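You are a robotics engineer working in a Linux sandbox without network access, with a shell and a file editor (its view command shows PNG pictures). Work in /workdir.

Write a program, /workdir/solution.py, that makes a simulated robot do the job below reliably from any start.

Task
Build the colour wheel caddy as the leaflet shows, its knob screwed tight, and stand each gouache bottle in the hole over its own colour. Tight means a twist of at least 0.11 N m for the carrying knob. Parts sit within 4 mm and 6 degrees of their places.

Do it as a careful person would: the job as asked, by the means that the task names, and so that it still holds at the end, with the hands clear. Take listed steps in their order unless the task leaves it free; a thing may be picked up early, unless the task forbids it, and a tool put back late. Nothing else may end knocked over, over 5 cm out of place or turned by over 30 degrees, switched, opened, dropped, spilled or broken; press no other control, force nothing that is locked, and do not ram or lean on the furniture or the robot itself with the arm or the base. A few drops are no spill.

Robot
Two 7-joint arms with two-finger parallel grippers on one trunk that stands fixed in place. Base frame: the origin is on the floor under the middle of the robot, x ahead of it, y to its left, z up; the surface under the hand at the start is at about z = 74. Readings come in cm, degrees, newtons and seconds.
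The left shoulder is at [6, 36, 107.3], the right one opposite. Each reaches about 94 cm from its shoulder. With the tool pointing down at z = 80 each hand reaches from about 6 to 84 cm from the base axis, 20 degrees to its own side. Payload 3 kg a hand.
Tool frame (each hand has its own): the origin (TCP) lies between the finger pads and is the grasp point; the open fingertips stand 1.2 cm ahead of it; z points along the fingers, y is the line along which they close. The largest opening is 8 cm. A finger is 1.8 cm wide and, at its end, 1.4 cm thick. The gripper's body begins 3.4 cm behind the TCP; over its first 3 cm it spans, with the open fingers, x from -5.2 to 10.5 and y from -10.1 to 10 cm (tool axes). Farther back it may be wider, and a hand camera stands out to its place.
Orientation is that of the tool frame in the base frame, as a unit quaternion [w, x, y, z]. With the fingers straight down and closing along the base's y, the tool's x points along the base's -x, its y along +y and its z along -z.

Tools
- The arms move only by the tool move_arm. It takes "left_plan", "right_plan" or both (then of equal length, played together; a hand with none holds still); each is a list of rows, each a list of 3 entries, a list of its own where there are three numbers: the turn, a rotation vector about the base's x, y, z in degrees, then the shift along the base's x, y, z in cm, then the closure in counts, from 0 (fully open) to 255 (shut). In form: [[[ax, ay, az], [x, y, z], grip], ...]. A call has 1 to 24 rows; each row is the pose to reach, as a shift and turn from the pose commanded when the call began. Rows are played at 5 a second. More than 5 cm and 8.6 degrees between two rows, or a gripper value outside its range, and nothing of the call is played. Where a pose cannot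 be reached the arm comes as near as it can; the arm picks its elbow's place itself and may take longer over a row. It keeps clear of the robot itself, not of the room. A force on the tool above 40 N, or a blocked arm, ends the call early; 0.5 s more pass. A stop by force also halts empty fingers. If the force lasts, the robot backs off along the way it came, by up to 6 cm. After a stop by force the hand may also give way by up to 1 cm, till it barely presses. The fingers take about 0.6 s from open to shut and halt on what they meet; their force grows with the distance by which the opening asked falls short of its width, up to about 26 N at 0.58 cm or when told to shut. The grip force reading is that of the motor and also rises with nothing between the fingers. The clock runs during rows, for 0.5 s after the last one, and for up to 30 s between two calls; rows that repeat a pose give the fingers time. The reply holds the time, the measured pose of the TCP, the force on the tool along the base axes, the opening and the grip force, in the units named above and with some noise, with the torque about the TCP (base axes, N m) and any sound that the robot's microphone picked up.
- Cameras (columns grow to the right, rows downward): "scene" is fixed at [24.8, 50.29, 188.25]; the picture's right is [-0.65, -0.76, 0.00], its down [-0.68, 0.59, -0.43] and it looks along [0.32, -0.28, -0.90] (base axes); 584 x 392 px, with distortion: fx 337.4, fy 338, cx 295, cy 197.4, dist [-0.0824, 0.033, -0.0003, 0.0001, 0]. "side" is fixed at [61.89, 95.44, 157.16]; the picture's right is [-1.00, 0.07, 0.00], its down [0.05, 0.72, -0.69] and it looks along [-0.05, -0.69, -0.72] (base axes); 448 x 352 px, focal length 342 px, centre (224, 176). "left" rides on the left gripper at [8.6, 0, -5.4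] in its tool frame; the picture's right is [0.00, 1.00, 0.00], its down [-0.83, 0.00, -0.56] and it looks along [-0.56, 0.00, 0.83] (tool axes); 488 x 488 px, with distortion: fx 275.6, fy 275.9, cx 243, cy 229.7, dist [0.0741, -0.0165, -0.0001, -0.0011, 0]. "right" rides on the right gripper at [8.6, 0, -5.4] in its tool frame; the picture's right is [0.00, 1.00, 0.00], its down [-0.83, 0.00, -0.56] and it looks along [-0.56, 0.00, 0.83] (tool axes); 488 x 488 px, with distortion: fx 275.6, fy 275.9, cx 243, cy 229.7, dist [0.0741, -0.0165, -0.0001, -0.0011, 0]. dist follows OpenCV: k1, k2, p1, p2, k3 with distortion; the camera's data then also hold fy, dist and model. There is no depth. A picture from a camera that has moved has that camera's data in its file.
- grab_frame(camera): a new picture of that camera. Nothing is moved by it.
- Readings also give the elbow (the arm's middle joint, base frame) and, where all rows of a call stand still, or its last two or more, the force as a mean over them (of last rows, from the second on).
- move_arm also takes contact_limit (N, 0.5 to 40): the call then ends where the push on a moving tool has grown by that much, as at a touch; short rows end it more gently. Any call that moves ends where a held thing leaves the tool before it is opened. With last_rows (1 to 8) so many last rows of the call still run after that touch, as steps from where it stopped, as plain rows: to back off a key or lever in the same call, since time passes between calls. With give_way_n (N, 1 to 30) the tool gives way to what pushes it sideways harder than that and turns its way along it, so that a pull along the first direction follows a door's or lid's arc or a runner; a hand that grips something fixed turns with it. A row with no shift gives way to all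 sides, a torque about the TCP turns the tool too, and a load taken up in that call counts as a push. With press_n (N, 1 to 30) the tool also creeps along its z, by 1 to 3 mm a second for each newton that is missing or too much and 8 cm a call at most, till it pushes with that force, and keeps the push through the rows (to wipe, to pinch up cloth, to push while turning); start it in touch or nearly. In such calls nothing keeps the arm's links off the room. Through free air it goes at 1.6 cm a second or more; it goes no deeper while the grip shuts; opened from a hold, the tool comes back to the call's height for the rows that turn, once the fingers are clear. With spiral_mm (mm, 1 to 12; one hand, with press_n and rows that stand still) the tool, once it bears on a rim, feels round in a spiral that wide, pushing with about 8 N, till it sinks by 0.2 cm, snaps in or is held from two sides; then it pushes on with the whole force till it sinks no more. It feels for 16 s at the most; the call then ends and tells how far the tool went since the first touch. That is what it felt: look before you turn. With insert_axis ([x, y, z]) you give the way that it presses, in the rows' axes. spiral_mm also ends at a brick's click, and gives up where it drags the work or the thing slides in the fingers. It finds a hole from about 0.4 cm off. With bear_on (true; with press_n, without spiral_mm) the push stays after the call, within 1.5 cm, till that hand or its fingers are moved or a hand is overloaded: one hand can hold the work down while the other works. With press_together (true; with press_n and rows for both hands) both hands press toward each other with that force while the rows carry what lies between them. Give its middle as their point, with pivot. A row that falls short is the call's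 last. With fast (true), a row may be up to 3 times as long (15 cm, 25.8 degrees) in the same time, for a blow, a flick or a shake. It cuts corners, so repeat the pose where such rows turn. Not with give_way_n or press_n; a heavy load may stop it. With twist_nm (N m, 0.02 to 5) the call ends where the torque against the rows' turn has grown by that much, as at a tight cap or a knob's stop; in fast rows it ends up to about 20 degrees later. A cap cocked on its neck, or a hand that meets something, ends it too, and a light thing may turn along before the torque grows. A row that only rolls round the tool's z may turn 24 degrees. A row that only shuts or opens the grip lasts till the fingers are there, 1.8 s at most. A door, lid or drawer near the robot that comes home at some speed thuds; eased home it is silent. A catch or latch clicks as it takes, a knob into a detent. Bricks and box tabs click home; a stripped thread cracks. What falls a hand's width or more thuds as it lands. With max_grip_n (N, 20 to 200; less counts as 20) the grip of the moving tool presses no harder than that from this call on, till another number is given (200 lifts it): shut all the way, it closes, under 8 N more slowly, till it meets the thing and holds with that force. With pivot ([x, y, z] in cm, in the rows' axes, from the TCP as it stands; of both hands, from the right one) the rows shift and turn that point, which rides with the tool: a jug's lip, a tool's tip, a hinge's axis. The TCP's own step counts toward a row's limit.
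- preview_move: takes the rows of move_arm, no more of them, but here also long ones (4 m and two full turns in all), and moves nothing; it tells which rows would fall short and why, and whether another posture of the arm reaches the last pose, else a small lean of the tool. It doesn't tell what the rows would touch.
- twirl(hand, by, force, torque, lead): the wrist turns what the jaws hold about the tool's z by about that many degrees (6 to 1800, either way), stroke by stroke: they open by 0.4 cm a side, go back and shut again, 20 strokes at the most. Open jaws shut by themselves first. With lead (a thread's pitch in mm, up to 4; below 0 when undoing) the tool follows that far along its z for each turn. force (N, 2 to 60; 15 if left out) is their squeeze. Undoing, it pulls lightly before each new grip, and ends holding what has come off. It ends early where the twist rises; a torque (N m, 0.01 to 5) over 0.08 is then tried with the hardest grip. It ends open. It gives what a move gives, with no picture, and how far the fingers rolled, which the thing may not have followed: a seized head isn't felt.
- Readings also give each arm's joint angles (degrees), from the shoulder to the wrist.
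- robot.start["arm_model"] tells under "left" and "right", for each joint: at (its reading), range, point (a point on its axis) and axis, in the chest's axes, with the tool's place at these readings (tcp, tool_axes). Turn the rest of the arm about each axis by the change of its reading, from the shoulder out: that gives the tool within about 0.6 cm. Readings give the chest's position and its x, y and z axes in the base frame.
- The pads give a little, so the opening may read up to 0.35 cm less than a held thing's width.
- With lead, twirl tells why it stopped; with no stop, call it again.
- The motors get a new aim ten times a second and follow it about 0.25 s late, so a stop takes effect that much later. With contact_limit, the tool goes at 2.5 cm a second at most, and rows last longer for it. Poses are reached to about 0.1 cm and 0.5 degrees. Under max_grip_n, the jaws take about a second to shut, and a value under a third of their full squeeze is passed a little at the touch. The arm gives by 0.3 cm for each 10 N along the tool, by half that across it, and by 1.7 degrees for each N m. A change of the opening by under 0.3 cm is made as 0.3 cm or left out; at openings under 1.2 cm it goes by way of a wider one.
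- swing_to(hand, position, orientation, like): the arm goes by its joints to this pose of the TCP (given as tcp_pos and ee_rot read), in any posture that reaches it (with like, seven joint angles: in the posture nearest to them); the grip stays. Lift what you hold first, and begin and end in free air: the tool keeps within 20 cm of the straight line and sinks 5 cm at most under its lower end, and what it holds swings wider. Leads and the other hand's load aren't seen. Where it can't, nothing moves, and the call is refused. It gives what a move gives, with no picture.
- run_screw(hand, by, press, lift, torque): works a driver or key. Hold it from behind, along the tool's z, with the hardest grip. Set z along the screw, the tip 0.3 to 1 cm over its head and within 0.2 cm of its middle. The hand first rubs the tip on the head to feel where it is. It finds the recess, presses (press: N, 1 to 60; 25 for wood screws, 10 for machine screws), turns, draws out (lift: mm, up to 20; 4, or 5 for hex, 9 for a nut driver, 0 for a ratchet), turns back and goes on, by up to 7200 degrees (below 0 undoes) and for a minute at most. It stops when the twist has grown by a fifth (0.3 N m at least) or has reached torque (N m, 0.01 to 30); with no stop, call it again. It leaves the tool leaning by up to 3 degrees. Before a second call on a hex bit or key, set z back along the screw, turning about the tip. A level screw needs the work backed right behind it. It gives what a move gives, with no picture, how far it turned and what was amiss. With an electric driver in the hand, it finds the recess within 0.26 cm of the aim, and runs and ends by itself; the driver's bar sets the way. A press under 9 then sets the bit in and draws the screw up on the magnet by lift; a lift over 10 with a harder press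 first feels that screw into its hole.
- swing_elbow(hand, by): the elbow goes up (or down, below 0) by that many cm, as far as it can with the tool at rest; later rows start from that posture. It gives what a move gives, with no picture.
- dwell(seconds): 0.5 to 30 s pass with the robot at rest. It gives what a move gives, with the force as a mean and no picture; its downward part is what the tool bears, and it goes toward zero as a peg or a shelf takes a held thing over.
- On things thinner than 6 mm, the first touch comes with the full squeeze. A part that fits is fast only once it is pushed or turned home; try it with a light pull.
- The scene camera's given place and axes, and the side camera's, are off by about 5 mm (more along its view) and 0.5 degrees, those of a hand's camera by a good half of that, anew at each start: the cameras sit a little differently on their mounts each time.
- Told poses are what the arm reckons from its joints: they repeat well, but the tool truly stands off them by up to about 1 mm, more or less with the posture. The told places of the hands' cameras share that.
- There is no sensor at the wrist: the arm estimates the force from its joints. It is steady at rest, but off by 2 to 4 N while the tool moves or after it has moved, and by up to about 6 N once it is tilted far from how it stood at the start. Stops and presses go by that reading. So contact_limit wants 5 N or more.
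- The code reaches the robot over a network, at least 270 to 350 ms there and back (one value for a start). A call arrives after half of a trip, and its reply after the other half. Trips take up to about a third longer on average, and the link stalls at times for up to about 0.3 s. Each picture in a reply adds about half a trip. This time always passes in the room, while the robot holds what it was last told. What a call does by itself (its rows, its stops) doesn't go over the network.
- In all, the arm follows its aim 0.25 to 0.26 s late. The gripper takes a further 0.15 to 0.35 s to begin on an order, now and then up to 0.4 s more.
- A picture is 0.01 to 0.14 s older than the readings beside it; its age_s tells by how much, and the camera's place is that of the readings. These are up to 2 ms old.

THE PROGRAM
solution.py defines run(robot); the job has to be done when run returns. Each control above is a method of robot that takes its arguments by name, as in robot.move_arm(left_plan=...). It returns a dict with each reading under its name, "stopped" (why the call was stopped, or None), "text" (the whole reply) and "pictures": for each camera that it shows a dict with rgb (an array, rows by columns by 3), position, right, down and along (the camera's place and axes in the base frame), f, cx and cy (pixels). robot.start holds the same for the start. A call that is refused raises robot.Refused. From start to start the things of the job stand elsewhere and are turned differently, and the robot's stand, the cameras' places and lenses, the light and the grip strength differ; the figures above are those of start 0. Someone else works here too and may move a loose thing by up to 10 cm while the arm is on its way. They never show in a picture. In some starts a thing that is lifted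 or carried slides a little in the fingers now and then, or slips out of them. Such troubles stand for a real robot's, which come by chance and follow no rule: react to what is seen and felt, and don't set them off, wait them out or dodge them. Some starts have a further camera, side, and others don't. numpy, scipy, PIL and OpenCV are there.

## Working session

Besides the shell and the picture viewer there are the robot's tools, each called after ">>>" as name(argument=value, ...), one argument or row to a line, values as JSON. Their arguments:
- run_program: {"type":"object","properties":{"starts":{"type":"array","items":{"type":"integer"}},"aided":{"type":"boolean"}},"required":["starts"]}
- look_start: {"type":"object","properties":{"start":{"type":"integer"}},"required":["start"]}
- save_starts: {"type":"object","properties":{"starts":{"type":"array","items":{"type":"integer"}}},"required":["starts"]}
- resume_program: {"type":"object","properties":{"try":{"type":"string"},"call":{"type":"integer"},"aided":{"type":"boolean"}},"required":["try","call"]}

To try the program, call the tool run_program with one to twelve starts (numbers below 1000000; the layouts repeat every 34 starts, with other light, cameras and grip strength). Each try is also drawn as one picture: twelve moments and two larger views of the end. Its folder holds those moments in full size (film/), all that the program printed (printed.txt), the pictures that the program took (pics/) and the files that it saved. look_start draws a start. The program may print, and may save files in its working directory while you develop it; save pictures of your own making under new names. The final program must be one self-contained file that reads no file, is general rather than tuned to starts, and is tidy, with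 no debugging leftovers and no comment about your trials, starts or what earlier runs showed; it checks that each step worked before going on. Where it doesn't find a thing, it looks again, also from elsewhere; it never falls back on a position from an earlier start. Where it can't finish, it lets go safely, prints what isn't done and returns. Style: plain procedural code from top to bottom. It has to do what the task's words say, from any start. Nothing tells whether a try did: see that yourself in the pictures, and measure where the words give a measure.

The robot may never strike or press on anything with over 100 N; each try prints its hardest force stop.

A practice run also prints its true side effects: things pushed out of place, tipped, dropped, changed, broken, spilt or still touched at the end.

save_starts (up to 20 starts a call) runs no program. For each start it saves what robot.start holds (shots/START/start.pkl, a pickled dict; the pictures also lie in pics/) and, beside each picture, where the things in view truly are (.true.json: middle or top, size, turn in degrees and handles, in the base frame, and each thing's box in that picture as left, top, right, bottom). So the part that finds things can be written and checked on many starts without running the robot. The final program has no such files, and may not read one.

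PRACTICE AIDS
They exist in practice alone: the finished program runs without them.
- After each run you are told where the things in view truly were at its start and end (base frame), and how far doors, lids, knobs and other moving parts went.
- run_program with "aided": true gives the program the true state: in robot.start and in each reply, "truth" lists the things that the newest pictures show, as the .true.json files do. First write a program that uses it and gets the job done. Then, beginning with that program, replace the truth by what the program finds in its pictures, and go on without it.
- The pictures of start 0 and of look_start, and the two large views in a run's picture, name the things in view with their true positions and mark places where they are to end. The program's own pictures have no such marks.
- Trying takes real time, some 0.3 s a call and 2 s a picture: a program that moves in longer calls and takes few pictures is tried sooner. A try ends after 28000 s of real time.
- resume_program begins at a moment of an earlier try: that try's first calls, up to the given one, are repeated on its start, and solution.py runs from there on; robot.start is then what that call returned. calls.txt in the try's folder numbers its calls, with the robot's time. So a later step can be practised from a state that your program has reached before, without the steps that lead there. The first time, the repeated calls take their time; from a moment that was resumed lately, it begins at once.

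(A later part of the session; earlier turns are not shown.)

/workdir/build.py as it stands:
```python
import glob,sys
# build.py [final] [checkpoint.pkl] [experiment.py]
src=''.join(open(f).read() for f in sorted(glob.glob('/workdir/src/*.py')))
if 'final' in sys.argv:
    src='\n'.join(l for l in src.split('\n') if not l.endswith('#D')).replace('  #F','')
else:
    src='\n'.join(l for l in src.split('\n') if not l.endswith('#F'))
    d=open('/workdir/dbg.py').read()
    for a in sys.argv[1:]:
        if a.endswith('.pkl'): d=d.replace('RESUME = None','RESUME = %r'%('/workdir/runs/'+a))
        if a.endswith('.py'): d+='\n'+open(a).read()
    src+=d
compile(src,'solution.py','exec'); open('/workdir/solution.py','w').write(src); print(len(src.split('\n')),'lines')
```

```bash
cd /workdir; grep -E "PLAN|MISHAP|follow bottle yellow" runs/059_start257/log.txt | cut -c1-260 | head -24; grep -E " feel " runs/058_start227/log.txt | sed -n 6,11p | cut -c1-120; awk '$1>=598 && $1<=610' runs/058_start261/log.txt | cut -c1-200
```

```text
 737 t1486.3 r1311 follow bottle yellow [91.23 -7.83 74.91] moved [-0.03 -0.01  0.03] tilt 90.7 score 0.61 TRUE[yellow e[-0.07 -0.03  0.11] tilt 90.7/90]
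 737 t1486.3 r1352 PLAN bottle pink [ 65.31 -20.62  78.83] tilt 0 right ((9.0, 0, 0, 1.8), (60)) cost 4.1 None [ 46.   -28.    73.23] 0.0
 762 t1553.5 r1438 PLAN bottle blue [79.6   2.69 78.82] tilt 0 left ((9.0, -10, 0, 1.8), (330)) cost 5.2 None [42.   14.   73.23] 0.0
 765 t1591.6 r1457 follow bottle yellow [91.29 -7.73 74.87] moved [0.06 0.1  0.06] tilt 87.9 score 0.60 TRUE[yellow e[-0.01  0.07  0.07] tilt 87.9/90]
 787 t1627.2 r1507 PLAN roll aside bottle yellow [91.29 -7.73 74.81] {'cost': (8.089149355277524), 'hand': 'right', 'P': ([89.7 , -7.85, 77.91]), 'shift': ([ 0.3 , -3.99, -0.  ]), 'bite': (-0.03951827949155984), 'width': 0} [ 0.76  0.06 -0.64]
 807 t1693.3 r1549 follow bottle yellow [91.39 -9.8  74.88] moved [-0.02 -0.03  0.07] tilt 90.6 score 0.66 TRUE[yellow e[-0.01 -0.1   0.08] tilt 90.6/90]
 807 t1693.3 r1552 PLAN bottle yellow [91.39 -9.8  74.81] tilt 90 right ((2.6, 120, 0.48, 0.9), (187)) cost 18.8 None [35.01 28.   74.81] 90.0
 811 t1701.5 r1557 follow bottle yellow [91.54 -9.85 75.1 ] moved [ 0.15 -0.06  0.3 ] tilt 88.4 score 0.73 TRUE[yellow e[ 0.14 -0.15  0.3 ] tilt 88.4/90]
 813 t1703.7 r1558 follow bottle yellow [91.54 -9.85 75.06] moved [-0.    0.   -0.04] tilt 88.5 score 0.67 TRUE[yellow e[ 0.14 -0.15  0.26] tilt 88.5/90]
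 833 t1738.4 r1591 follow bottle yellow [39.7  27.77 74.78] moved [-0.3  -0.23 -0.03] tilt 88.4 score 0.75 TRUE[yellow e[-0.   -0.13 -0.02] tilt 88.4/90]
 842 t1757.9 r1605 follow bottle yellow [39.72 27.86 74.68] moved [ 0.03  0.09 -0.13] tilt 89.4 score 0.72 TRUE[yellow e[ 0.02 -0.04 -0.12] tilt 89.4/90]
 842 t1757.9 r1614 PLAN bottle yellow [39.72 27.86 74.81] tilt 90 left ((5.9, 75, 0.48, 2.0), (180)) cost 6.3 None [42.   30.   73.23] 0.0
 845 t1774.0 r1623 follow bottle yellow [39.7  27.86 74.66] moved [-0.02 -0.01 -0.14] tilt 90.1 score 0.67 TRUE[yellow e[ 0.   -0.04 -0.14] tilt 90.1/90]
 847 t1776.2 r1625 follow bottle yellow [39.75 27.85 74.76] moved [ 0.05 -0.01 -0.05] tilt 89.8 score 0.65 TRUE[yellow e[ 0.05 -0.05 -0.04] tilt 89.8/90]
 867 t1809.6 r1657 follow bottle yellow [41.95 29.97 78.13] moved [-0.05 -0.03 -0.09] tilt 0.0 score 0.67 TRUE[yellow e[ 0.05 -0.03 -0.07] tilt 0.0/0]
 867 t1809.6 r1660 PLAN bottle yellow [41.95 29.97 78.13] tilt 0 left ((9.55, 20, 0, 1.8), (345)) cost 2.2 yellow [66.96 15.88 75.02] 0.0
 871 t1818.4 r1665 follow bottle yellow [41.97 29.96 78.11] moved [ 0.02 -0.01 -0.02] tilt 0.0 score 0.80 TRUE[yellow e[ 0.07 -0.04 -0.09] tilt 0.0/0]
 873 t1820.6 r1667 follow bottle yellow [41.95 29.96 78.17] moved [-0.02  0.    0.05] tilt 0.0 score 0.77 TRUE[yellow e[ 0.05 -0.04 -0.03] tilt 0.0/0]
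 899 t1866.3 r1722 PLAN bottle teal [44.01  0.02 78.18] tilt 0 left ((9.0, -20, 0, 1.8), (315)) cost 1.4 teal [72.88 23.44 75.06] 0.0
 930 t1923.7 r1782 PLAN bottle purple [ 42.09 -14.17  78.05] tilt 0 left ((9.0, -30, 0, 1.8), (285)) cost 1.7 purple [65.34 29.3  75.05] 0.0
 961 t1981.1 r1843 PLAN bottle pink [ 46.03 -28.02  78.11] tilt 0 left ((9.0, -42, 0, 1.8), (285)) cost 3.2 pink [60.82 26.78 75.07] 0.0
 992 t2036.7 r1904 PLAN bottle blue [42.06 13.83 78.08] tilt 0 left ((9.0, 30, 0, 1.8), (330)) cost 2.3 blue [70.34 27.9  75.08] 0.0
1003 t2058.0 r1920 MISHAP the bottle has slipped out of the fingers at call 1003
1018 t2091.9 r1951 PLAN bottle blue [42.18 14.05 78.15] tilt 0 left ((9.0, 30, 0, 1.8), (330)) cost 2.3 blue [70.33 27.91 75.04] 0.0
 359 t 715.0 r1045 feel [0. 0. 0.] at [-0.01  0.04  1.  ] tool [0.03 0.02] [-1.7, 0.1, -0.3]
 364 t 722.0 r1056 feel [ 0.02 -0.04  0.  ] at [ 0.03 -0.    0.98] tool [ 0.01 -0.03] [-1.1, 0.2, -0.3]
 369 t 728.9 r1066 feel [-0.06 -0.04  0.  ] at [-0.03 -0.02  1.02] tool [-0.03  0.03] [-2.3, 0.0, 0.1]
 375 t 738.4 r1082 feel [0.08 0.06 0.  ] at [0.1  0.16 0.6 ] tool [ 0.18 -0.05] [-1.0, 0.4, 0.7]
 468 t 933.9 r1361 feel [0. 0. 0.] at [-0.02  0.01  0.03] tool [-0.01  0.02] [-2.0, 0.4, 1.4]
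 499 t 987.2 r1419 feel [0. 0. 0.] at [0.   0.05 0.08] tool [0.03 0.03] [-2.8, 0.3, 0.4]
 598 t1167.7 r1569 look right
 598 t1167.7 r1569 travel right [63.92 -2.28 98.2 ] level 13.5 detour 0 lean 0 room 2.8 q [  30.   26.   -0.   96.    0.   58. -180.]
 599 t1172.1 r1571 swing_to {'hand': 'right'} r [63.92, -2.26, 98.23] F [0.7, -0.7, -0.2] w 7.99  
 600 t1172.1 r1572 look right
 600 t1172.1 r1573 plate [-0.01  0.04 -0.01] 0.00 score 0.85 493
 600 t1172.1 r1573 base [ 0.03  0.01 -0.01] -0.14 score 0.85 160 TRUE[colour e[ 0.03 -0.02 -0.04] tilt 0.0/0]
 600 t1172.1 r1573 seated? red [-0.07 -0.02 -0.01] tilt 0.2 score 0.76 211 TRUE[red e[ 0.08  0.01 -0.01] tilt 0.2/0]
 600 t1172.1 r1573 seated? yellow [-0.   -0.01 -0.02] tilt 0.6 score 0.77 210 TRUE[yellow e[ 0.08 -0.01 -0.02] tilt 0.6/0]
 600 t1172.1 r1573 seated? orange [-0.05  0.04 -0.01] tilt 0.3 score 0.79 215 TRUE[orange e[ 0.04 -0.03 -0.01] tilt 0.3/0]
 600 t1172.1 r1573 follow bottle blue [64.08 13.12 79.93] moved [ 0.31 -0.01 -0.1 ] tilt 0.0 score 0.74 TRUE[blue e[0.18 0.02 0.03] tilt 0.0/0]
 600 t1172.1 r1573 follow bottle purple [40.02 -5.91 79.35] moved [-0.04 -0.04  0.02] tilt 0.0 score 0.77 TRUE[purple e[ 0.12 -0.01  0.05] tilt 0.0/0]
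 600 t1172.1 r1574 seated? green [-0.01 -0.06 -0.03] tilt 0.8 score 0.28 528 TRUE[yellow e[ 1.78 -4.62 -0.03] tilt 0.8/0]
 600 t1172.1 r1574 seated? teal [-0.03 -0.07 -0.02] tilt 1.4 score 0.27 459 TRUE[yellow e[ 6.19 -6.64 -0.02] tilt 1.4/0]
 600 t1172.1 r1574 seated? blue [ 0.   -0.    0.02] tilt 0.6 score 0.24 364 TRUE[red e[  4.28 -10.97   0.02] tilt 0.6/0]
 600 t1172.1 r1575 seated? purple [ 0.04  0.05 -0.02] tilt 1.0 score 0.22 277 TRUE[red e[ 6.33 -6.48 -0.02] tilt 1.0/0]
 600 t1172.1 r1575 seated? pink [ 0.1  -0.    1.78] tilt 1.8 score 0.27 361 TRUE[red e[ 4.67 -1.98  1.79] tilt 1.8/0]
 600 t1172.1 r1579 stock bottle blue 231 [64.08 13.12 79.93] tilt 0 score 0.74 TRUE[blue e[0.18 0.02 0.03] tilt 0.0/0]
 600 t1172.1 r1579 stock bottle pink 330 [ 74.72 -21.35  79.87] tilt 0 score 0.72 TRUE[pink e[-0.08 -0.05 -0.03] tilt 0.0/0]
 600 t1172.1 r1579 stock bottle teal 179 [ 70.34 -38.6   79.22] tilt 0 score 0.77 TRUE[teal e[ 0.14 -0.1  -0.08] tilt 0.0/0]
 600 t1172.1 r1579 stock bottle purple 266 [40.02 -5.91 79.35] tilt 0 score 0.77 TRUE[purple e[ 0.12 -0.01  0.05] tilt 0.0/0]
 600 t1172.1 r1579 stock bottle green 112 [ 37.52 -10.49  76.14] tilt 90 score 0.67 TRUE[green e[ 0.12  0.01 -0.06] tilt 90.3/90]
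 600 t1172.1 r1579 CHECKPOINT ['orange']
 600 t1172.1 r1579 travel right [ 38.51 -11.07  91.2 ] level 13.5 detour 0 lean 0 room 2.8 q [ 37.  -7.   0. 154.   0.  33.  67.]
 601 t1185.9 r1586 swing_to {'hand': 'right'} r [38.49, -11.1, 91.21] F [1.3, -0.2, -0.2] w 7.99  
 602 t1185.9 r1587 look right
 602 t1185.9 r1587 travel right [37.52 -9.34 91.2 ] level 13.5 detour 0 lean 0 room 2.8 q [ 40.  -6.   0. 153.   0.  33. -50.]
 603 t1190.2 r1589 swing_to {'hand': 'right'} r [37.53, -9.35, 91.27] F [1.4, -0.3, -1.8] w 7.99  
 604 t1190.2 r1590 look right
 604 t1190.2 r1590 travel right [ 36.52 -11.07  91.2 ] level 13.5 detour 0 lean 0 room 2.8 q [  39.   -9.   -0.  157.    0.   33. -171.]
 605 t1194.6 r1592 swing_to {'hand': 'right'} r [36.49, -11.1, 91.24] F [1.9, -0.6, 0.3] w 7.99  
 606 t1194.6 r1593 look right
 606 t1194.6 r1594 follow bottle green [ 37.49 -10.54  76.1 ] moved [-0.03 -0.05 -0.04] tilt 89.4 score 0.62 TRUE[green e[ 0.09 -0.04 -0.1 ] tilt 89.4/90]
 606 t1194.6 r1594 follow bottle purple [39.99 -5.95 79.37] moved [-0.03 -0.03  0.02] tilt 0.0 score 0.66 TRUE[purple e[ 0.09 -0.05  0.07] tilt 0.0/0]
 606 t1194.6 r1602 PLAN bottle green [ 37.49 -10.54  76.09] tilt 90 right ((8.8, -52, 0.48, 2.0), (0)) cost 8.6 None [ 42.  -20.   74.6] 0.0
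 606 t1194.6 r1602 MISHAP no clear way for the right hand at call 606
 606 t1194.6 r1602 CHECKPOINT ['orange']
 606 t1194.6 r1602 travel right [ 35.16  -9.2  100.2 ] level 13.5 detour 0 lean 0 room 2.8 q [ 43. -21.   0. 152.  -0.  49.  73.]
 607 t1209.9 r1609 swing_to {'hand': 'right'} r [35.16, -9.22, 100.22] F [0.8, -0.4, -0.1] w 7.99  
 608 t1209.9 r1610 look right
 608 t1209.9 r1610 travel right [ 37.49 -13.23 100.2 ] level 13.5 detour 0 lean 0 room 2.8 q [ 36. -22.   0. 153.  -0.  49. -54.]
 609 t1214.5 r1612 swing_to {'hand': 'right'} r [37.52, -13.2, 100.29] F [0.3, 0.6, 0.2] w 7.99  
 610 t1214.5 r1613 look right
 610 t1214.5 r1613 travel right [ 46.   -15.46 102.11] level 13.5 detour 0 lean 0 room 2.8 q [  24.   -9.    0.  136.   11.   61. -132.]
```

```bash
cd /workdir && python3 build.py; df -h /workdir | tail -1; du -sh runs
```

```text
2325 lines
/dev/vda        252G   30G   53G  36% /
28G	runs
```

>>> run_program(
  starts=[265,266,267,268,269,270,271,272,273,274,275,276],
  aided=true,
)

```text
start 265: the program ran to its end; ended at 1770 s after 926 calls; force stops 0; side effects: none; picture: runs/060_start265/film.png
truly, at the start (base frame, cm): colour wheel base middle [68.4, 12.8, 79.7], turned 15.0 degrees; spacer pillar middle [42.5, 51.8, 77.3], turned -113.0 degrees; spacer pillar middle [48.0, 29.7, 77.3], turned 44.0 degrees; spacer pillar middle [60.9, 29.2, 77.8], turned -20.0 degrees; spacer pillar middle [45.5, 8.7, 77.3], turned 71.0 degrees; guide plate middle [67.7, 43.5, 76.2], turned 175.0 degrees; red gouache bottle middle [84.4, -30.2, 79.3], turned -39.0 degrees; orange gouache bottle middle [67.9, -3.1, 79.9], turned 17.0 degrees; yellow gouache bottle middle [70.9, -34.6, 76.1], turned 0.0 degrees; green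 gouache bottle middle [92.4, -13.2, 76.1], turned 97.0 degrees; teal gouache bottle middle [78.1, -20.8, 79.9], turned -140.0 degrees; blue gouache bottle middle [72.2, -9.4, 79.9], turned 15.0 degrees; purple gouache bottle middle [78.7, -34.0, 76.8], turned -15.0 degrees; pink gouache bottle middle [69.8, -20.3, 79.9], turned -10.0 degrees; carrying knob middle [57.7, -15.1, 76.7], turned 175.0 degrees; caddy project board middle [67.3, 9.7, 75.5], turned -86.0 degrees
truly, at the end (base frame, cm): colour wheel base middle [68.3, 12.8, 79.7], turned 17.0 degrees; spacer pillar middle [71.1, 11.3, 79.1], turned -158.0 degrees; spacer pillar middle [66.8, 10.0, 79.1], turned -33.0 degrees; spacer pillar middle [65.5, 14.3, 79.1], turned 127.0 degrees; spacer pillar middle [69.8, 15.6, 79.1], turned 133.0 degrees; guide plate middle [68.3, 12.8, 82.0], turned 107.0 degrees; red gouache bottle middle [66.5, 19.0, 81.1], turned 2.0 degrees; orange gouache bottle middle [62.6, 15.8, 81.1], turned 5.0 degrees; yellow gouache bottle middle [62.2, 10.9, 81.1], turned -17.0 degrees; green gouache bottle middle [65.3, 7.1, 81.1], turned -153.0 degrees; teal gouache bottle middle [70.2, 6.7, 81.1], turned -123.0 degrees; blue gouache bottle middle [74.0, 9.8, 81.1], turned 12.0 degrees; purple gouache bottle middle [74.5, 14.7, 81.1], turned -124.0 degrees; pink gouache bottle middle [71.3, 18.5, 81.1], turned -96.0 degrees; carrying knob middle [68.3, 12.8, 86.1], turned -75.0 degrees
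The caddy is built and filled.
built 14 calls 926 real 2202

start 266: the program ran to its end; ended at 1717 s after 811 calls; force stops 1, the hardest at 40 N; side effects: none; picture: runs/060_start266/film.png
truly, at the start (base frame, cm): colour wheel base middle [65.4, -4.9, 79.1], turned -95.0 degrees; spacer pillar middle [49.7, 37.0, 76.6], turned -99.0 degrees; spacer pillar middle [61.5, 36.6, 76.6], turned -32.0 degrees; spacer pillar middle [48.2, 18.6, 76.6], turned -155.0 degrees; spacer pillar middle [44.9, -17.2, 76.6], turned -29.0 degrees; guide plate middle [76.6, 25.0, 75.5], turned -6.0 degrees; red gouache bottle middle [64.9, -37.4, 79.3], turned 26.0 degrees; orange gouache bottle middle [69.4, -24.2, 79.3], turned -165.0 degrees; yellow gouache bottle middle [72.5, -35.2, 79.3], turned 62.0 degrees; green gouache bottle middle [61.7, -50.3, 75.4], turned -5.0 degrees; teal gouache bottle middle [61.2, -18.5, 79.3], turned 30.0 degrees; blue gouache bottle middle [82.2, -10.1, 79.3], turned 148.0 degrees; purple gouache bottle middle [80.9, -34.4, 79.3], turned -128.0 degrees; pink gouache bottle middle [64.9, -50.6, 76.1], turned 178.0 degrees; carrying knob middle [50.9, -28.9, 76.0], turned -79.0 degrees; caddy project board middle [67.4, -5.0, 74.7], turned -95.0 degrees
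truly, at the end (base frame, cm): colour wheel base middle [65.5, -4.9, 79.1], turned -95.0 degrees; spacer pillar middle [63.3, -2.3, 78.5], turned 51.0 degrees; spacer pillar middle [68.0, -2.7, 78.5], turned 12.0 degrees; spacer pillar middle [62.9, -7.1, 78.5], turned -170.0 degrees; spacer pillar middle [67.6, -7.5, 78.5], turned -119.0 degrees; guide plate middle [65.5, -5.0, 81.5], turned -5.0 degrees; red gouache bottle middle [72.2, -5.5, 80.6], turned 6.0 degrees; orange gouache bottle middle [70.6, -0.6, 80.6], turned -110.0 degrees; yellow gouache bottle middle [66.1, 1.7, 80.6], turned 147.0 degrees; green gouache bottle middle [61.2, 0.1, 80.6], turned -146.0 degrees; teal gouache bottle middle [58.8, -4.3, 80.6], turned 53.0 degrees; blue gouache bottle middle [60.4, -9.2, 80.6], turned 142.0 degrees; purple gouache bottle middle [64.9, -11.6, 80.6], turned -89.0 degrees; pink gouache bottle middle [69.8, -10.0, 80.6], turned -109.0 degrees; carrying knob middle [65.5, -4.9, 85.8], turned -80.0 degrees
The caddy is built and filled.
built 14 calls 811 real 2261

start 267: the program ran to its end; ended at 1349 s after 724 calls; force stops 0; side effects: none; picture: runs/060_start267/film.png
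truly, at the start (base frame, cm): colour wheel base middle [66.9, 6.0, 79.8], turned -96.0 degrees; spacer pillar middle [53.1, 45.7, 77.2], turned 44.0 degrees; spacer pillar middle [46.3, 30.7, 77.2], turned 173.0 degrees; spacer pillar middle [49.8, 31.4, 77.2], turned -98.0 degrees; spacer pillar middle [60.0, 20.5, 77.8], turned 126.0 degrees; guide plate middle [73.0, 43.1, 76.1], turned -81.0 degrees; red gouache bottle middle [61.0, -32.6, 80.0], turned 73.0 degrees; orange gouache bottle middle [75.5, -13.9, 80.0], turned -170.0 degrees; yellow gouache bottle middle [63.3, -38.6, 76.0], turned -16.0 degrees; green gouache bottle middle [75.0, -33.4, 80.0], turned -180.0 degrees; teal gouache bottle middle [62.1, -12.4, 80.0], turned -96.0 degrees; blue gouache bottle middle [80.3, -0.7, 80.0], turned -62.0 degrees; purple gouache bottle middle [80.3, -21.1, 80.0], turned -136.0 degrees; pink gouache bottle middle [63.6, -19.7, 80.0], turned 36.0 degrees; carrying knob middle [49.0, -18.8, 76.5], turned 173.0 degrees; painted t-shirt middle [69.0, -48.4, 77.3], its own corners (two of the hem, then the upper outer ends) [[69.4, -40.3, 74.6], [69.1, -47.8, 74.6], [58.8, -52.3, 74.6], [77.3, -43.5, 74.6]], the middle of its top edge [66.0, -56.5, 74.9], 20% lying open
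truly, at the end (base frame, cm): colour wheel base middle [67.0, 6.3, 79.8], turned -96.0 degrees; spacer pillar middle [64.4, 4.2, 79.2], turned -93.0 degrees; spacer pillar middle [69.6, 8.4, 79.2], turned -128.0 degrees; spacer pillar middle [64.9, 8.9, 79.2], turned 71.0 degrees; spacer pillar middle [69.1, 3.7, 79.2], turned 90.0 degrees; guide plate middle [67.0, 6.3, 82.3], turned 173.0 degrees; red gouache bottle middle [73.8, 5.5, 81.3], turned -22.0 degrees; orange gouache bottle middle [72.2, 10.5, 81.3], turned 84.0 degrees; yellow gouache bottle middle [67.8, 13.0, 81.3], turned -113.0 degrees; green gouache bottle middle [62.8, 11.6, 81.3], turned -125.0 degrees; teal gouache bottle middle [60.3, 7.1, 81.3], turned -148.0 degrees; blue gouache bottle middle [61.8, 2.1, 81.3], turned 37.0 degrees; purple gouache bottle middle [66.2, -0.4, 81.3], turned -68.0 degrees; pink gouache bottle middle [71.2, 1.0, 81.3], turned 149.0 degrees; carrying knob middle [67.0, 6.3, 86.6], turned 141.0 degrees
The caddy is built and filled.
built 14 calls 724 real 1740

start 268: the program ran to its end; ended at 1529 s after 785 calls; force stops 0; side effects: none; picture: runs/060_start268/film.png
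truly, at the start (base frame, cm): colour wheel base middle [67.7, 8.6, 79.3], turned -92.0 degrees; spacer pillar middle [50.2, 41.9, 76.7], turned 45.0 degrees; spacer pillar middle [58.1, 29.9, 77.3], turned -23.0 degrees; spacer pillar middle [54.3, 33.8, 77.3], turned -57.0 degrees; spacer pillar middle [50.0, 15.8, 76.7], turned -17.0 degrees; guide plate middle [71.4, 40.9, 75.6], turned 93.0 degrees; red gouache bottle middle [70.1, -15.4, 79.5], turned 51.0 degrees; orange gouache bottle middle [83.3, -0.8, 79.5], turned 95.0 degrees; yellow gouache bottle middle [77.8, -38.5, 76.0], turned -2.0 degrees; green gouache bottle middle [81.4, -18.0, 79.5], turned 100.0 degrees; teal gouache bottle middle [75.5, -21.0, 79.5], turned 162.0 degrees; blue gouache bottle middle [69.5, -7.3, 79.5], turned 73.0 degrees; purple gouache bottle middle [63.6, -28.1, 79.5], turned -107.0 degrees; pink gouache bottle middle [92.4, -23.4, 75.5], turned 96.0 degrees; carrying knob middle [52.7, -13.8, 75.9], turned 179.0 degrees; caddy project board middle [69.7, 8.5, 74.8], turned -92.0 degrees
truly, at the end (base frame, cm): colour wheel base middle [67.6, 8.6, 79.3], turned -88.0 degrees; spacer pillar middle [69.9, 11.1, 78.7], turned 92.0 degrees; spacer pillar middle [70.1, 6.3, 78.7], turned -52.0 degrees; spacer pillar middle [65.2, 11.0, 78.7], turned -51.0 degrees; spacer pillar middle [65.3, 6.2, 78.7], turned -41.0 degrees; guide plate middle [67.6, 8.6, 81.7], turned 1.0 degrees; red gouache bottle middle [74.4, 8.9, 80.8], turned -38.0 degrees; orange gouache bottle middle [72.3, 13.5, 80.8], turned -3.0 degrees; yellow gouache bottle middle [67.5, 15.4, 80.8], turned 159.0 degrees; green gouache bottle middle [62.7, 13.3, 80.8], turned 71.0 degrees; teal gouache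 bottle middle [60.9, 8.5, 80.8], turned 149.0 degrees; blue gouache bottle middle [62.9, 3.7, 80.8], turned 118.0 degrees; purple gouache bottle middle [67.8, 1.8, 80.8], turned -164.0 degrees; pink gouache bottle middle [72.5, 3.9, 80.8], turned 85.0 degrees; carrying knob middle [67.6, 8.6, 86.1], turned 85.0 degrees
The caddy is built and filled.
built 14 calls 785 real 2038

start 269: the program ran to its end; ended at 1450 s after 742 calls; force stops 0; side effects: none; picture: runs/060_start269/film.png
truly, at the start (base frame, cm): colour wheel base middle [67.3, 3.7, 80.3], turned -95.0 degrees; spacer pillar middle [56.2, 38.7, 78.3], turned -169.0 degrees; spacer pillar middle [47.2, 24.4, 77.7], turned 44.0 degrees; spacer pillar middle [52.1, 29.5, 75.7], turned -93.0 degrees; spacer pillar middle [52.4, 20.9, 77.7], turned -45.0 degrees; guide plate middle [75.3, 39.4, 76.6], turned -90.0 degrees; red gouache bottle middle [71.6, -29.4, 80.4], turned -89.0 degrees; orange gouache bottle middle [81.3, -11.8, 80.4], turned -110.0 degrees; yellow gouache bottle middle [80.8, -36.1, 80.4], turned 9.0 degrees; green gouache bottle middle [80.6, -28.7, 80.4], turned -126.0 degrees; teal gouache bottle middle [67.7, -20.4, 80.4], turned -47.0 degrees; blue gouache bottle middle [82.8, -5.2, 80.4], turned -103.0 degrees; purple gouache bottle middle [62.3, -33.4, 80.4], turned 3.0 degrees; pink gouache bottle middle [58.2, -40.5, 76.6], turned 170.0 degrees; carrying knob middle [39.8, -11.1, 76.6], turned 122.0 degrees; caddy project board middle [69.2, 3.6, 75.9], turned -95.0 degrees
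truly, at the end (base frame, cm): colour wheel base middle [67.4, 3.7, 80.3], turned -94.0 degrees; spacer pillar middle [65.2, 6.2, 79.6], turned -173.0 degrees; spacer pillar middle [64.9, 1.6, 79.6], turned 20.0 degrees; spacer pillar middle [69.6, 1.2, 79.6], turned 157.0 degrees; spacer pillar middle [69.9, 5.9, 79.7], turned 7.0 degrees; guide plate middle [67.4, 3.7, 82.7], turned 176.0 degrees; red gouache bottle middle [74.0, 3.2, 81.7], turned -95.0 degrees; orange gouache bottle middle [72.4, 8.1, 81.7], turned -74.0 degrees; yellow gouache bottle middle [67.9, 10.3, 81.7], turned -40.0 degrees; green gouache bottle middle [63.1, 8.7, 81.7], turned -12.0 degrees; teal gouache bottle middle [60.8, 4.2, 81.7], turned -22.0 degrees; blue gouache bottle middle [62.4, -0.6, 81.7], turned -81.0 degrees; purple gouache bottle middle [67.0, -2.9, 81.7], turned 45.0 degrees; pink gouache bottle middle [71.8, -1.3, 81.7], turned -138.0 degrees; carrying knob middle [67.4, 3.7, 86.9], turned 71.0 degrees
The caddy is built and filled.
built 14 calls 742 real 1826

start 270: the program ran to its end; ended at 1276 s after 684 calls; force stops 0; side effects: none; picture: runs/060_start270/film.png
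truly, at the start (base frame, cm): colour wheel base middle [67.5, 1.2, 79.1], turned -85.0 degrees; spacer pillar middle [55.7, 40.4, 76.6], turned 49.0 degrees; spacer pillar middle [58.4, 34.2, 77.2], turned -5.0 degrees; spacer pillar middle [58.2, 20.1, 77.2], turned 39.0 degrees; spacer pillar middle [48.0, 7.1, 76.6], turned 135.0 degrees; guide plate middle [73.3, 26.2, 75.5], turned -94.0 degrees; red gouache bottle middle [73.1, -26.6, 79.3], turned -26.0 degrees; orange gouache bottle middle [78.2, -11.9, 79.3], turned -44.0 degrees; yellow gouache bottle middle [69.7, -33.3, 79.3], turned -174.0 degrees; green gouache bottle middle [79.2, -28.7, 79.3], turned 6.0 degrees; teal gouache bottle middle [87.0, -28.9, 79.3], turned 29.0 degrees; blue gouache bottle middle [83.3, -5.2, 79.3], turned -14.0 degrees; purple gouache bottle middle [88.0, -23.1, 79.3], turned -19.0 degrees; pink gouache bottle middle [71.7, -45.1, 75.4], turned 5.0 degrees; carrying knob middle [63.1, -31.8, 76.0], turned 72.0 degrees; caddy project board middle [69.4, 1.4, 74.8], turned -85.0 degrees
truly, at the end (base frame, cm): colour wheel base middle [67.7, 1.3, 79.1], turned -84.0 degrees; spacer pillar middle [65.1, 3.4, 78.5], turned 46.0 degrees; spacer pillar middle [69.8, 3.8, 78.5], turned 34.0 degrees; spacer pillar middle [70.3, -0.8, 78.5], turned -30.0 degrees; spacer pillar middle [65.6, -1.3, 78.5], turned 56.0 degrees; guide plate middle [67.7, 1.3, 81.5], turned -83.0 degrees; red gouache bottle middle [74.2, 2.0, 80.6], turned -35.0 degrees; orange gouache bottle middle [71.8, 6.4, 80.6], turned -6.0 degrees; yellow gouache bottle middle [67.0, 7.9, 80.6], turned -32.0 degrees; green gouache bottle middle [62.6, 5.4, 80.6], turned -3.0 degrees; teal gouache bottle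 middle [61.1, 0.5, 80.6], turned 45.0 degrees; blue gouache bottle middle [63.5, -3.9, 80.6], turned 2.0 degrees; purple gouache bottle middle [68.4, -5.3, 80.6], turned 47.0 degrees; pink gouache bottle middle [72.9, -2.8, 80.6], turned 157.0 degrees; carrying knob middle [67.7, 1.3, 85.7], turned 53.0 degrees
The caddy is built and filled.
built 14 calls 684 real 1729

start 271: the program ran to its end; ended at 1472 s after 772 calls; force stops 0; side effects: none; picture: runs/060_start271/film.png
truly, at the start (base frame, cm): colour wheel base middle [79.6, 9.8, 79.6], turned 94.0 degrees; spacer pillar middle [56.9, 43.9, 77.2], turned 35.0 degrees; spacer pillar middle [56.0, 29.7, 77.2], turned 0.0 degrees; spacer pillar middle [57.1, 24.2, 77.2], turned -115.0 degrees; spacer pillar middle [49.9, -5.1, 77.2], turned 165.0 degrees; guide plate middle [77.9, 39.9, 76.1], turned 36.0 degrees; red gouache bottle middle [92.8, -27.5, 76.0], turned -94.0 degrees; orange gouache bottle middle [77.5, -10.4, 79.8], turned -175.0 degrees; yellow gouache bottle middle [68.6, -27.1, 79.8], turned -137.0 degrees; green gouache bottle middle [79.9, -22.5, 79.8], turned 15.0 degrees; teal gouache bottle middle [73.4, -20.8, 79.8], turned -50.0 degrees; blue gouache bottle middle [71.5, -12.7, 79.8], turned 22.0 degrees; purple gouache bottle middle [86.2, -20.2, 79.8], turned -40.0 degrees; pink gouache bottle middle [76.7, -33.2, 79.8], turned 123.0 degrees; carrying knob middle [62.1, -17.3, 76.6], turned 44.0 degrees; caddy project board middle [73.0, 3.4, 75.4], turned -92.0 degrees
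truly, at the end (base frame, cm): colour wheel base middle [79.7, 9.8, 79.6], turned 95.0 degrees; spacer pillar middle [77.6, 7.4, 79.0], turned -66.0 degrees; spacer pillar middle [81.7, 12.3, 79.0], turned -99.0 degrees; spacer pillar middle [82.1, 7.8, 79.0], turned -158.0 degrees; spacer pillar middle [77.3, 11.8, 79.0], turned -173.0 degrees; guide plate middle [79.7, 9.8, 81.9], turned 5.0 degrees; red gouache bottle middle [73.3, 9.2, 81.0], turned -103.0 degrees; orange gouache bottle middle [75.5, 5.0, 81.0], turned -95.0 degrees; yellow gouache bottle middle [80.2, 3.5, 81.0], turned -104.0 degrees; green gouache bottle middle [84.5, 5.7, 81.0], turned -16.0 degrees; teal gouache bottle middle [86.1, 10.4, 81.0], turned -44.0 degrees; blue gouache bottle middle [83.8, 14.7, 81.0], turned -48.0 degrees; purple gouache bottle middle [79.1, 16.2, 81.0], turned -20.0 degrees; pink gouache bottle middle [74.8, 13.9, 81.0], turned -92.0 degrees; carrying knob middle [79.7, 9.8, 85.9], turned 32.0 degrees
The caddy is built and filled.
built 14 calls 772 real 1766

start 272: the program ran to its end; ended at 1249 s after 571 calls; force stops 0; side effects: none; picture: runs/060_start272/film.png
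truly, at the start (base frame, cm): colour wheel base middle [62.1, 21.9, 79.4], turned 18.0 degrees; spacer pillar middle [35.8, 54.8, 76.8], turned 166.0 degrees; spacer pillar middle [41.1, 44.3, 76.8], turned -67.0 degrees; spacer pillar middle [32.6, 33.7, 76.8], turned 30.0 degrees; spacer pillar middle [44.1, 26.7, 74.8], turned 98.0 degrees; guide plate middle [66.3, 54.3, 75.7], turned -150.0 degrees; red gouache bottle middle [81.2, -5.7, 79.6], turned 145.0 degrees; orange gouache bottle middle [62.2, 5.6, 79.6], turned 154.0 degrees; yellow gouache bottle middle [65.2, -10.9, 79.6], turned 89.0 degrees; green gouache bottle middle [85.8, -18.5, 79.6], turned -27.0 degrees; teal gouache bottle middle [68.0, -28.1, 75.6], turned -175.0 degrees; blue gouache bottle middle [70.9, -0.8, 79.6], turned 101.0 degrees; purple gouache bottle middle [79.4, -11.9, 79.6], turned -36.0 degrees; pink gouache bottle middle [79.8, -26.4, 76.1], turned 15.0 degrees; carrying knob middle [59.3, -13.4, 76.2], turned 175.0 degrees; painted t-shirt middle [76.1, -34.2, 76.9], its own corners (two of the hem, then the upper outer ends) [[74.7, -26.2, 74.2], [76.3, -33.4, 74.1], [66.9, -40.1, 74.1], [83.1, -27.8, 74.1]], the middle of its top edge [74.7, -42.8, 74.5], 21% lying open
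truly, at the end (base frame, cm): colour wheel base middle [70.1, 19.9, 79.4], turned 18.0 degrees; spacer pillar middle [73.0, 18.3, 78.8], turned 120.0 degrees; spacer pillar middle [68.5, 16.9, 78.8], turned -180.0 degrees; spacer pillar middle [71.6, 22.9, 78.8], turned 57.0 degrees; spacer pillar middle [44.1, 26.7, 74.8], turned 98.0 degrees; guide plate middle [66.3, 54.3, 75.7], turned -150.0 degrees; red gouache bottle middle [81.2, -5.6, 79.6], turned 145.0 degrees; orange gouache bottle middle [62.2, 5.6, 79.6], turned 154.0 degrees; yellow gouache bottle middle [65.2, -10.9, 79.6], turned 89.0 degrees; green gouache bottle middle [85.8, -18.5, 79.6], turned -27.0 degrees; teal gouache bottle middle [68.0, -28.1, 75.6], turned -175.0 degrees; blue gouache bottle middle [70.9, -0.8, 79.6], turned 101.0 degrees; purple gouache bottle middle [79.4, -11.9, 79.6], turned -36.0 degrees; pink gouache bottle middle [79.8, -26.4, 76.1], turned 15.0 degrees; carrying knob middle [59.3, -13.9, 76.2], turned -127.0 degrees
Not done: pillar 1, plate, knob, green, yellow, orange, red, pink, purple, blue, teal, the knob's tightening
built 3 calls 571 real 1770

start 273: the program ran to its end; ended at 1235 s after 649 calls; force stops 0; side effects: none; picture: runs/060_start273/film.png
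truly, at the start (base frame, cm): colour wheel base middle [72.5, 5.0, 79.3], turned 90.0 degrees; spacer pillar middle [67.5, 38.0, 77.3], turned -137.0 degrees; spacer pillar middle [52.1, 31.2, 76.7], turned -10.0 degrees; spacer pillar middle [55.7, 28.0, 76.7], turned -76.0 degrees; spacer pillar middle [53.2, -2.9, 76.7], turned -78.0 degrees; guide plate middle [82.5, 28.6, 75.6], turned 162.0 degrees; red gouache bottle middle [86.8, -35.3, 79.5], turned -137.0 degrees; orange gouache bottle middle [86.8, -1.9, 79.5], turned 78.0 degrees; yellow gouache bottle middle [68.8, -36.9, 79.5], turned 35.0 degrees; green gouache bottle middle [75.8, -29.8, 79.5], turned 58.0 degrees; teal gouache bottle middle [67.5, -28.4, 79.5], turned -121.0 degrees; blue gouache bottle middle [72.8, -13.3, 79.5], turned 80.0 degrees; purple gouache bottle middle [83.8, -23.1, 79.5], turned -110.0 degrees; pink gouache bottle middle [73.0, -22.7, 79.5], turned 104.0 degrees; carrying knob middle [49.6, -22.5, 75.5], turned 121.0 degrees; caddy project board middle [74.0, 1.2, 74.8], turned -96.0 degrees
truly, at the end (base frame, cm): colour wheel base middle [72.7, 4.9, 79.3], turned 92.0 degrees; spacer pillar middle [75.2, 2.7, 78.7], turned 136.0 degrees; spacer pillar middle [75.0, 7.4, 78.7], turned 73.0 degrees; spacer pillar middle [70.4, 2.5, 78.7], turned -174.0 degrees; spacer pillar middle [70.2, 7.2, 78.7], turned -40.0 degrees; guide plate middle [72.6, 4.9, 81.8], turned 93.0 degrees; red gouache bottle middle [65.8, 4.6, 80.8], turned -106.0 degrees; orange gouache bottle middle [68.1, -0.1, 80.8], turned 75.0 degrees; yellow gouache bottle middle [73.0, -1.9, 80.8], turned 66.0 degrees; green gouache bottle middle [77.6, 0.3, 80.8], turned 120.0 degrees; teal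 gouache bottle middle [79.4, 5.2, 80.8], turned -74.0 degrees; blue gouache bottle middle [77.3, 9.9, 80.8], turned 37.0 degrees; purple gouache bottle middle [72.3, 11.7, 80.8], turned -152.0 degrees; pink gouache bottle middle [67.6, 9.6, 80.8], turned 138.0 degrees; carrying knob middle [72.7, 5.0, 86.1], turned -153.0 degrees
The caddy is built and filled.
built 14 calls 649 real 1477

start 274: the program ran to its end; ended at 1470 s after 795 calls; force stops 0; side effects: none; picture: runs/060_start274/film.png
truly, at the start (base frame, cm): colour wheel base middle [64.7, 4.7, 79.1], turned 89.0 degrees; spacer pillar middle [49.2, 42.1, 77.2], turned -1.0 degrees; spacer pillar middle [46.7, 29.3, 76.7], turned 66.0 degrees; spacer pillar middle [47.1, 35.5, 76.7], turned -150.0 degrees; spacer pillar middle [46.7, 0.5, 76.7], turned -66.0 degrees; guide plate middle [68.3, 44.9, 75.7], turned -108.0 degrees; red gouache bottle middle [64.3, -12.8, 79.3], turned -65.0 degrees; orange gouache bottle middle [79.8, 1.9, 79.3], turned -33.0 degrees; yellow gouache bottle middle [89.1, -25.0, 75.6], turned -86.0 degrees; green gouache bottle middle [81.2, -12.1, 79.3], turned -81.0 degrees; teal gouache bottle middle [70.7, -28.6, 78.7], turned 22.0 degrees; blue gouache bottle middle [80.0, 9.5, 79.3], turned 170.0 degrees; purple gouache bottle middle [76.4, -14.8, 79.3], turned 167.0 degrees; pink gouache bottle middle [83.4, -28.1, 78.7], turned -87.0 degrees; carrying knob middle [57.0, -34.8, 75.6], turned -161.0 degrees; caddy project board middle [65.6, 11.7, 74.9], turned -86.0 degrees
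truly, at the end (base frame, cm): colour wheel base middle [64.9, 5.2, 79.1], turned 100.0 degrees; spacer pillar middle [66.8, 7.7, 78.5], turned 24.0 degrees; spacer pillar middle [67.5, 3.4, 78.5], turned 46.0 degrees; spacer pillar middle [63.2, 2.6, 78.5], turned 145.0 degrees; spacer pillar middle [62.4, 6.9, 78.5], turned -22.0 degrees; guide plate middle [65.0, 5.2, 81.4], turned -170.0 degrees; red gouache bottle middle [58.7, 4.0, 80.5], turned -60.0 degrees; orange gouache bottle middle [61.3, 0.0, 80.5], turned 22.0 degrees; yellow gouache bottle middle [66.1, -1.1, 80.5], turned -51.0 degrees; green gouache bottle middle [70.2, 1.6, 80.5], turned -40.0 degrees; teal gouache bottle middle [71.2, 6.3, 80.5], turned 32.0 degrees; blue gouache bottle middle [68.6, 10.4, 80.5], turned 105.0 degrees; purple gouache bottle middle [63.8, 11.3, 80.5], turned 162.0 degrees; pink gouache bottle middle [59.8, 8.8, 80.5], turned -31.0 degrees; carrying knob middle [64.9, 5.2, 85.4], turned 8.0 degrees
The caddy is built and filled.
built 14 calls 795 real 1899

start 275: the program ran to its end; ended at 1184 s after 639 calls; force stops 0; side effects: none; picture: runs/060_start275/film.png
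truly, at the start (base frame, cm): colour wheel base middle [69.0, 5.4, 80.0], turned -91.0 degrees; spacer pillar middle [57.9, 46.4, 77.3], turned 157.0 degrees; spacer pillar middle [54.9, 35.8, 77.9], turned 1.0 degrees; spacer pillar middle [62.9, 45.3, 77.9], turned -111.0 degrees; spacer pillar middle [49.4, 9.9, 77.3], turned -25.0 degrees; guide plate middle [75.0, 27.6, 76.2], turned 100.0 degrees; red gouache bottle middle [72.7, -32.9, 80.1], turned -31.0 degrees; orange gouache bottle middle [84.2, 3.9, 80.1], turned 119.0 degrees; yellow gouache bottle middle [73.6, -27.3, 80.1], turned -165.0 degrees; green gouache bottle middle [66.2, -33.2, 80.1], turned -105.0 degrees; teal gouache bottle middle [65.7, -27.3, 80.1], turned 116.0 degrees; blue gouache bottle middle [85.9, -7.6, 80.1], turned -162.0 degrees; purple gouache bottle middle [79.8, -27.8, 80.1], turned -167.0 degrees; pink gouache bottle middle [82.5, -34.3, 80.1], turned -63.0 degrees; carrying knob middle [53.0, -16.0, 76.6], turned 122.0 degrees; caddy project board middle [71.0, 5.4, 75.4], turned -91.0 degrees
truly, at the end (base frame, cm): colour wheel base middle [69.2, 5.5, 80.0], turned -91.0 degrees; spacer pillar middle [66.8, 3.1, 79.3], turned 176.0 degrees; spacer pillar middle [66.9, 7.9, 79.3], turned 135.0 degrees; spacer pillar middle [71.6, 7.8, 79.3], turned -89.0 degrees; spacer pillar middle [71.5, 3.0, 79.3], turned -82.0 degrees; guide plate middle [69.2, 5.5, 82.4], turned 88.0 degrees; red gouache bottle middle [76.0, 5.3, 81.4], turned -22.0 degrees; orange gouache bottle middle [74.1, 10.2, 81.4], turned 32.0 degrees; yellow gouache bottle middle [69.4, 12.3, 81.4], turned -117.0 degrees; green gouache bottle middle [64.5, 10.4, 81.4], turned 87.0 degrees; teal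 gouache bottle middle [62.4, 5.7, 81.4], turned 144.0 degrees; blue gouache bottle middle [64.3, 0.8, 81.4], turned -138.0 degrees; purple gouache bottle middle [69.1, -1.3, 81.4], turned -139.0 degrees; pink gouache bottle middle [73.8, 0.5, 81.4], turned 50.0 degrees; carrying knob middle [69.2, 5.5, 86.8], turned 136.0 degrees
The caddy is built and filled.
built 14 calls 639 real 1513

start 276: the program ran to its end; ended at 1432 s after 764 calls; force stops 1, the hardest at 40 N; side effects: none; picture: runs/060_start276/film.png
truly, at the start (base frame, cm): colour wheel base middle [71.2, -0.2, 79.1], turned -96.0 degrees; spacer pillar middle [61.3, 34.4, 77.2], turned 52.0 degrees; spacer pillar middle [53.0, 20.2, 76.7], turned -49.0 degrees; spacer pillar middle [57.4, 19.3, 76.7], turned -127.0 degrees; spacer pillar middle [56.1, 6.0, 76.7], turned 89.0 degrees; guide plate middle [78.0, 25.9, 75.6], turned 71.0 degrees; red gouache bottle middle [75.9, -44.4, 76.0], turned 11.0 degrees; orange gouache bottle middle [82.8, -16.0, 79.3], turned 41.0 degrees; yellow gouache bottle middle [76.6, -27.0, 79.3], turned -179.0 degrees; green gouache bottle middle [67.1, -34.9, 79.3], turned -46.0 degrees; teal gouache bottle middle [66.6, -17.7, 79.3], turned -96.0 degrees; blue gouache bottle middle [75.4, -18.2, 79.3], turned -105.0 degrees; purple gouache bottle middle [93.1, -32.1, 75.5], turned -95.0 degrees; pink gouache bottle middle [71.7, -26.0, 79.3], turned -108.0 degrees; carrying knob middle [58.2, -25.1, 76.1], turned 111.0 degrees; caddy project board middle [73.0, -0.4, 74.9], turned -96.0 degrees
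truly, at the end (base frame, cm): colour wheel base middle [69.1, 1.1, 79.1], turned -94.0 degrees; spacer pillar middle [66.9, 3.4, 78.5], turned 17.0 degrees; spacer pillar middle [71.5, 3.2, 78.5], turned -143.0 degrees; spacer pillar middle [71.2, -1.3, 78.5], turned -55.0 degrees; spacer pillar middle [66.7, -1.0, 78.5], turned 11.0 degrees; guide plate middle [69.1, 1.1, 81.4], turned -3.0 degrees; red gouache bottle middle [75.4, 0.7, 80.5], turned -121.0 degrees; orange gouache bottle middle [73.9, 5.3, 80.5], turned 157.0 degrees; yellow gouache bottle middle [69.5, 7.5, 80.5], turned -21.0 degrees; green gouache bottle middle [64.8, 5.8, 80.5], turned 115.0 degrees; teal gouache bottle middle [62.7, 1.4, 80.5], turned -85.0 degrees; blue gouache bottle middle [64.3, -3.1, 80.5], turned -103.0 degrees; purple gouache bottle middle [68.7, -5.3, 80.5], turned 55.0 degrees; pink gouache bottle middle [73.3, -3.7, 80.5], turned -36.0 degrees; carrying knob middle [69.1, 1.1, 85.5], turned -107.0 degrees
The caddy is built and filled.
built 14 calls 764 real 1742
```

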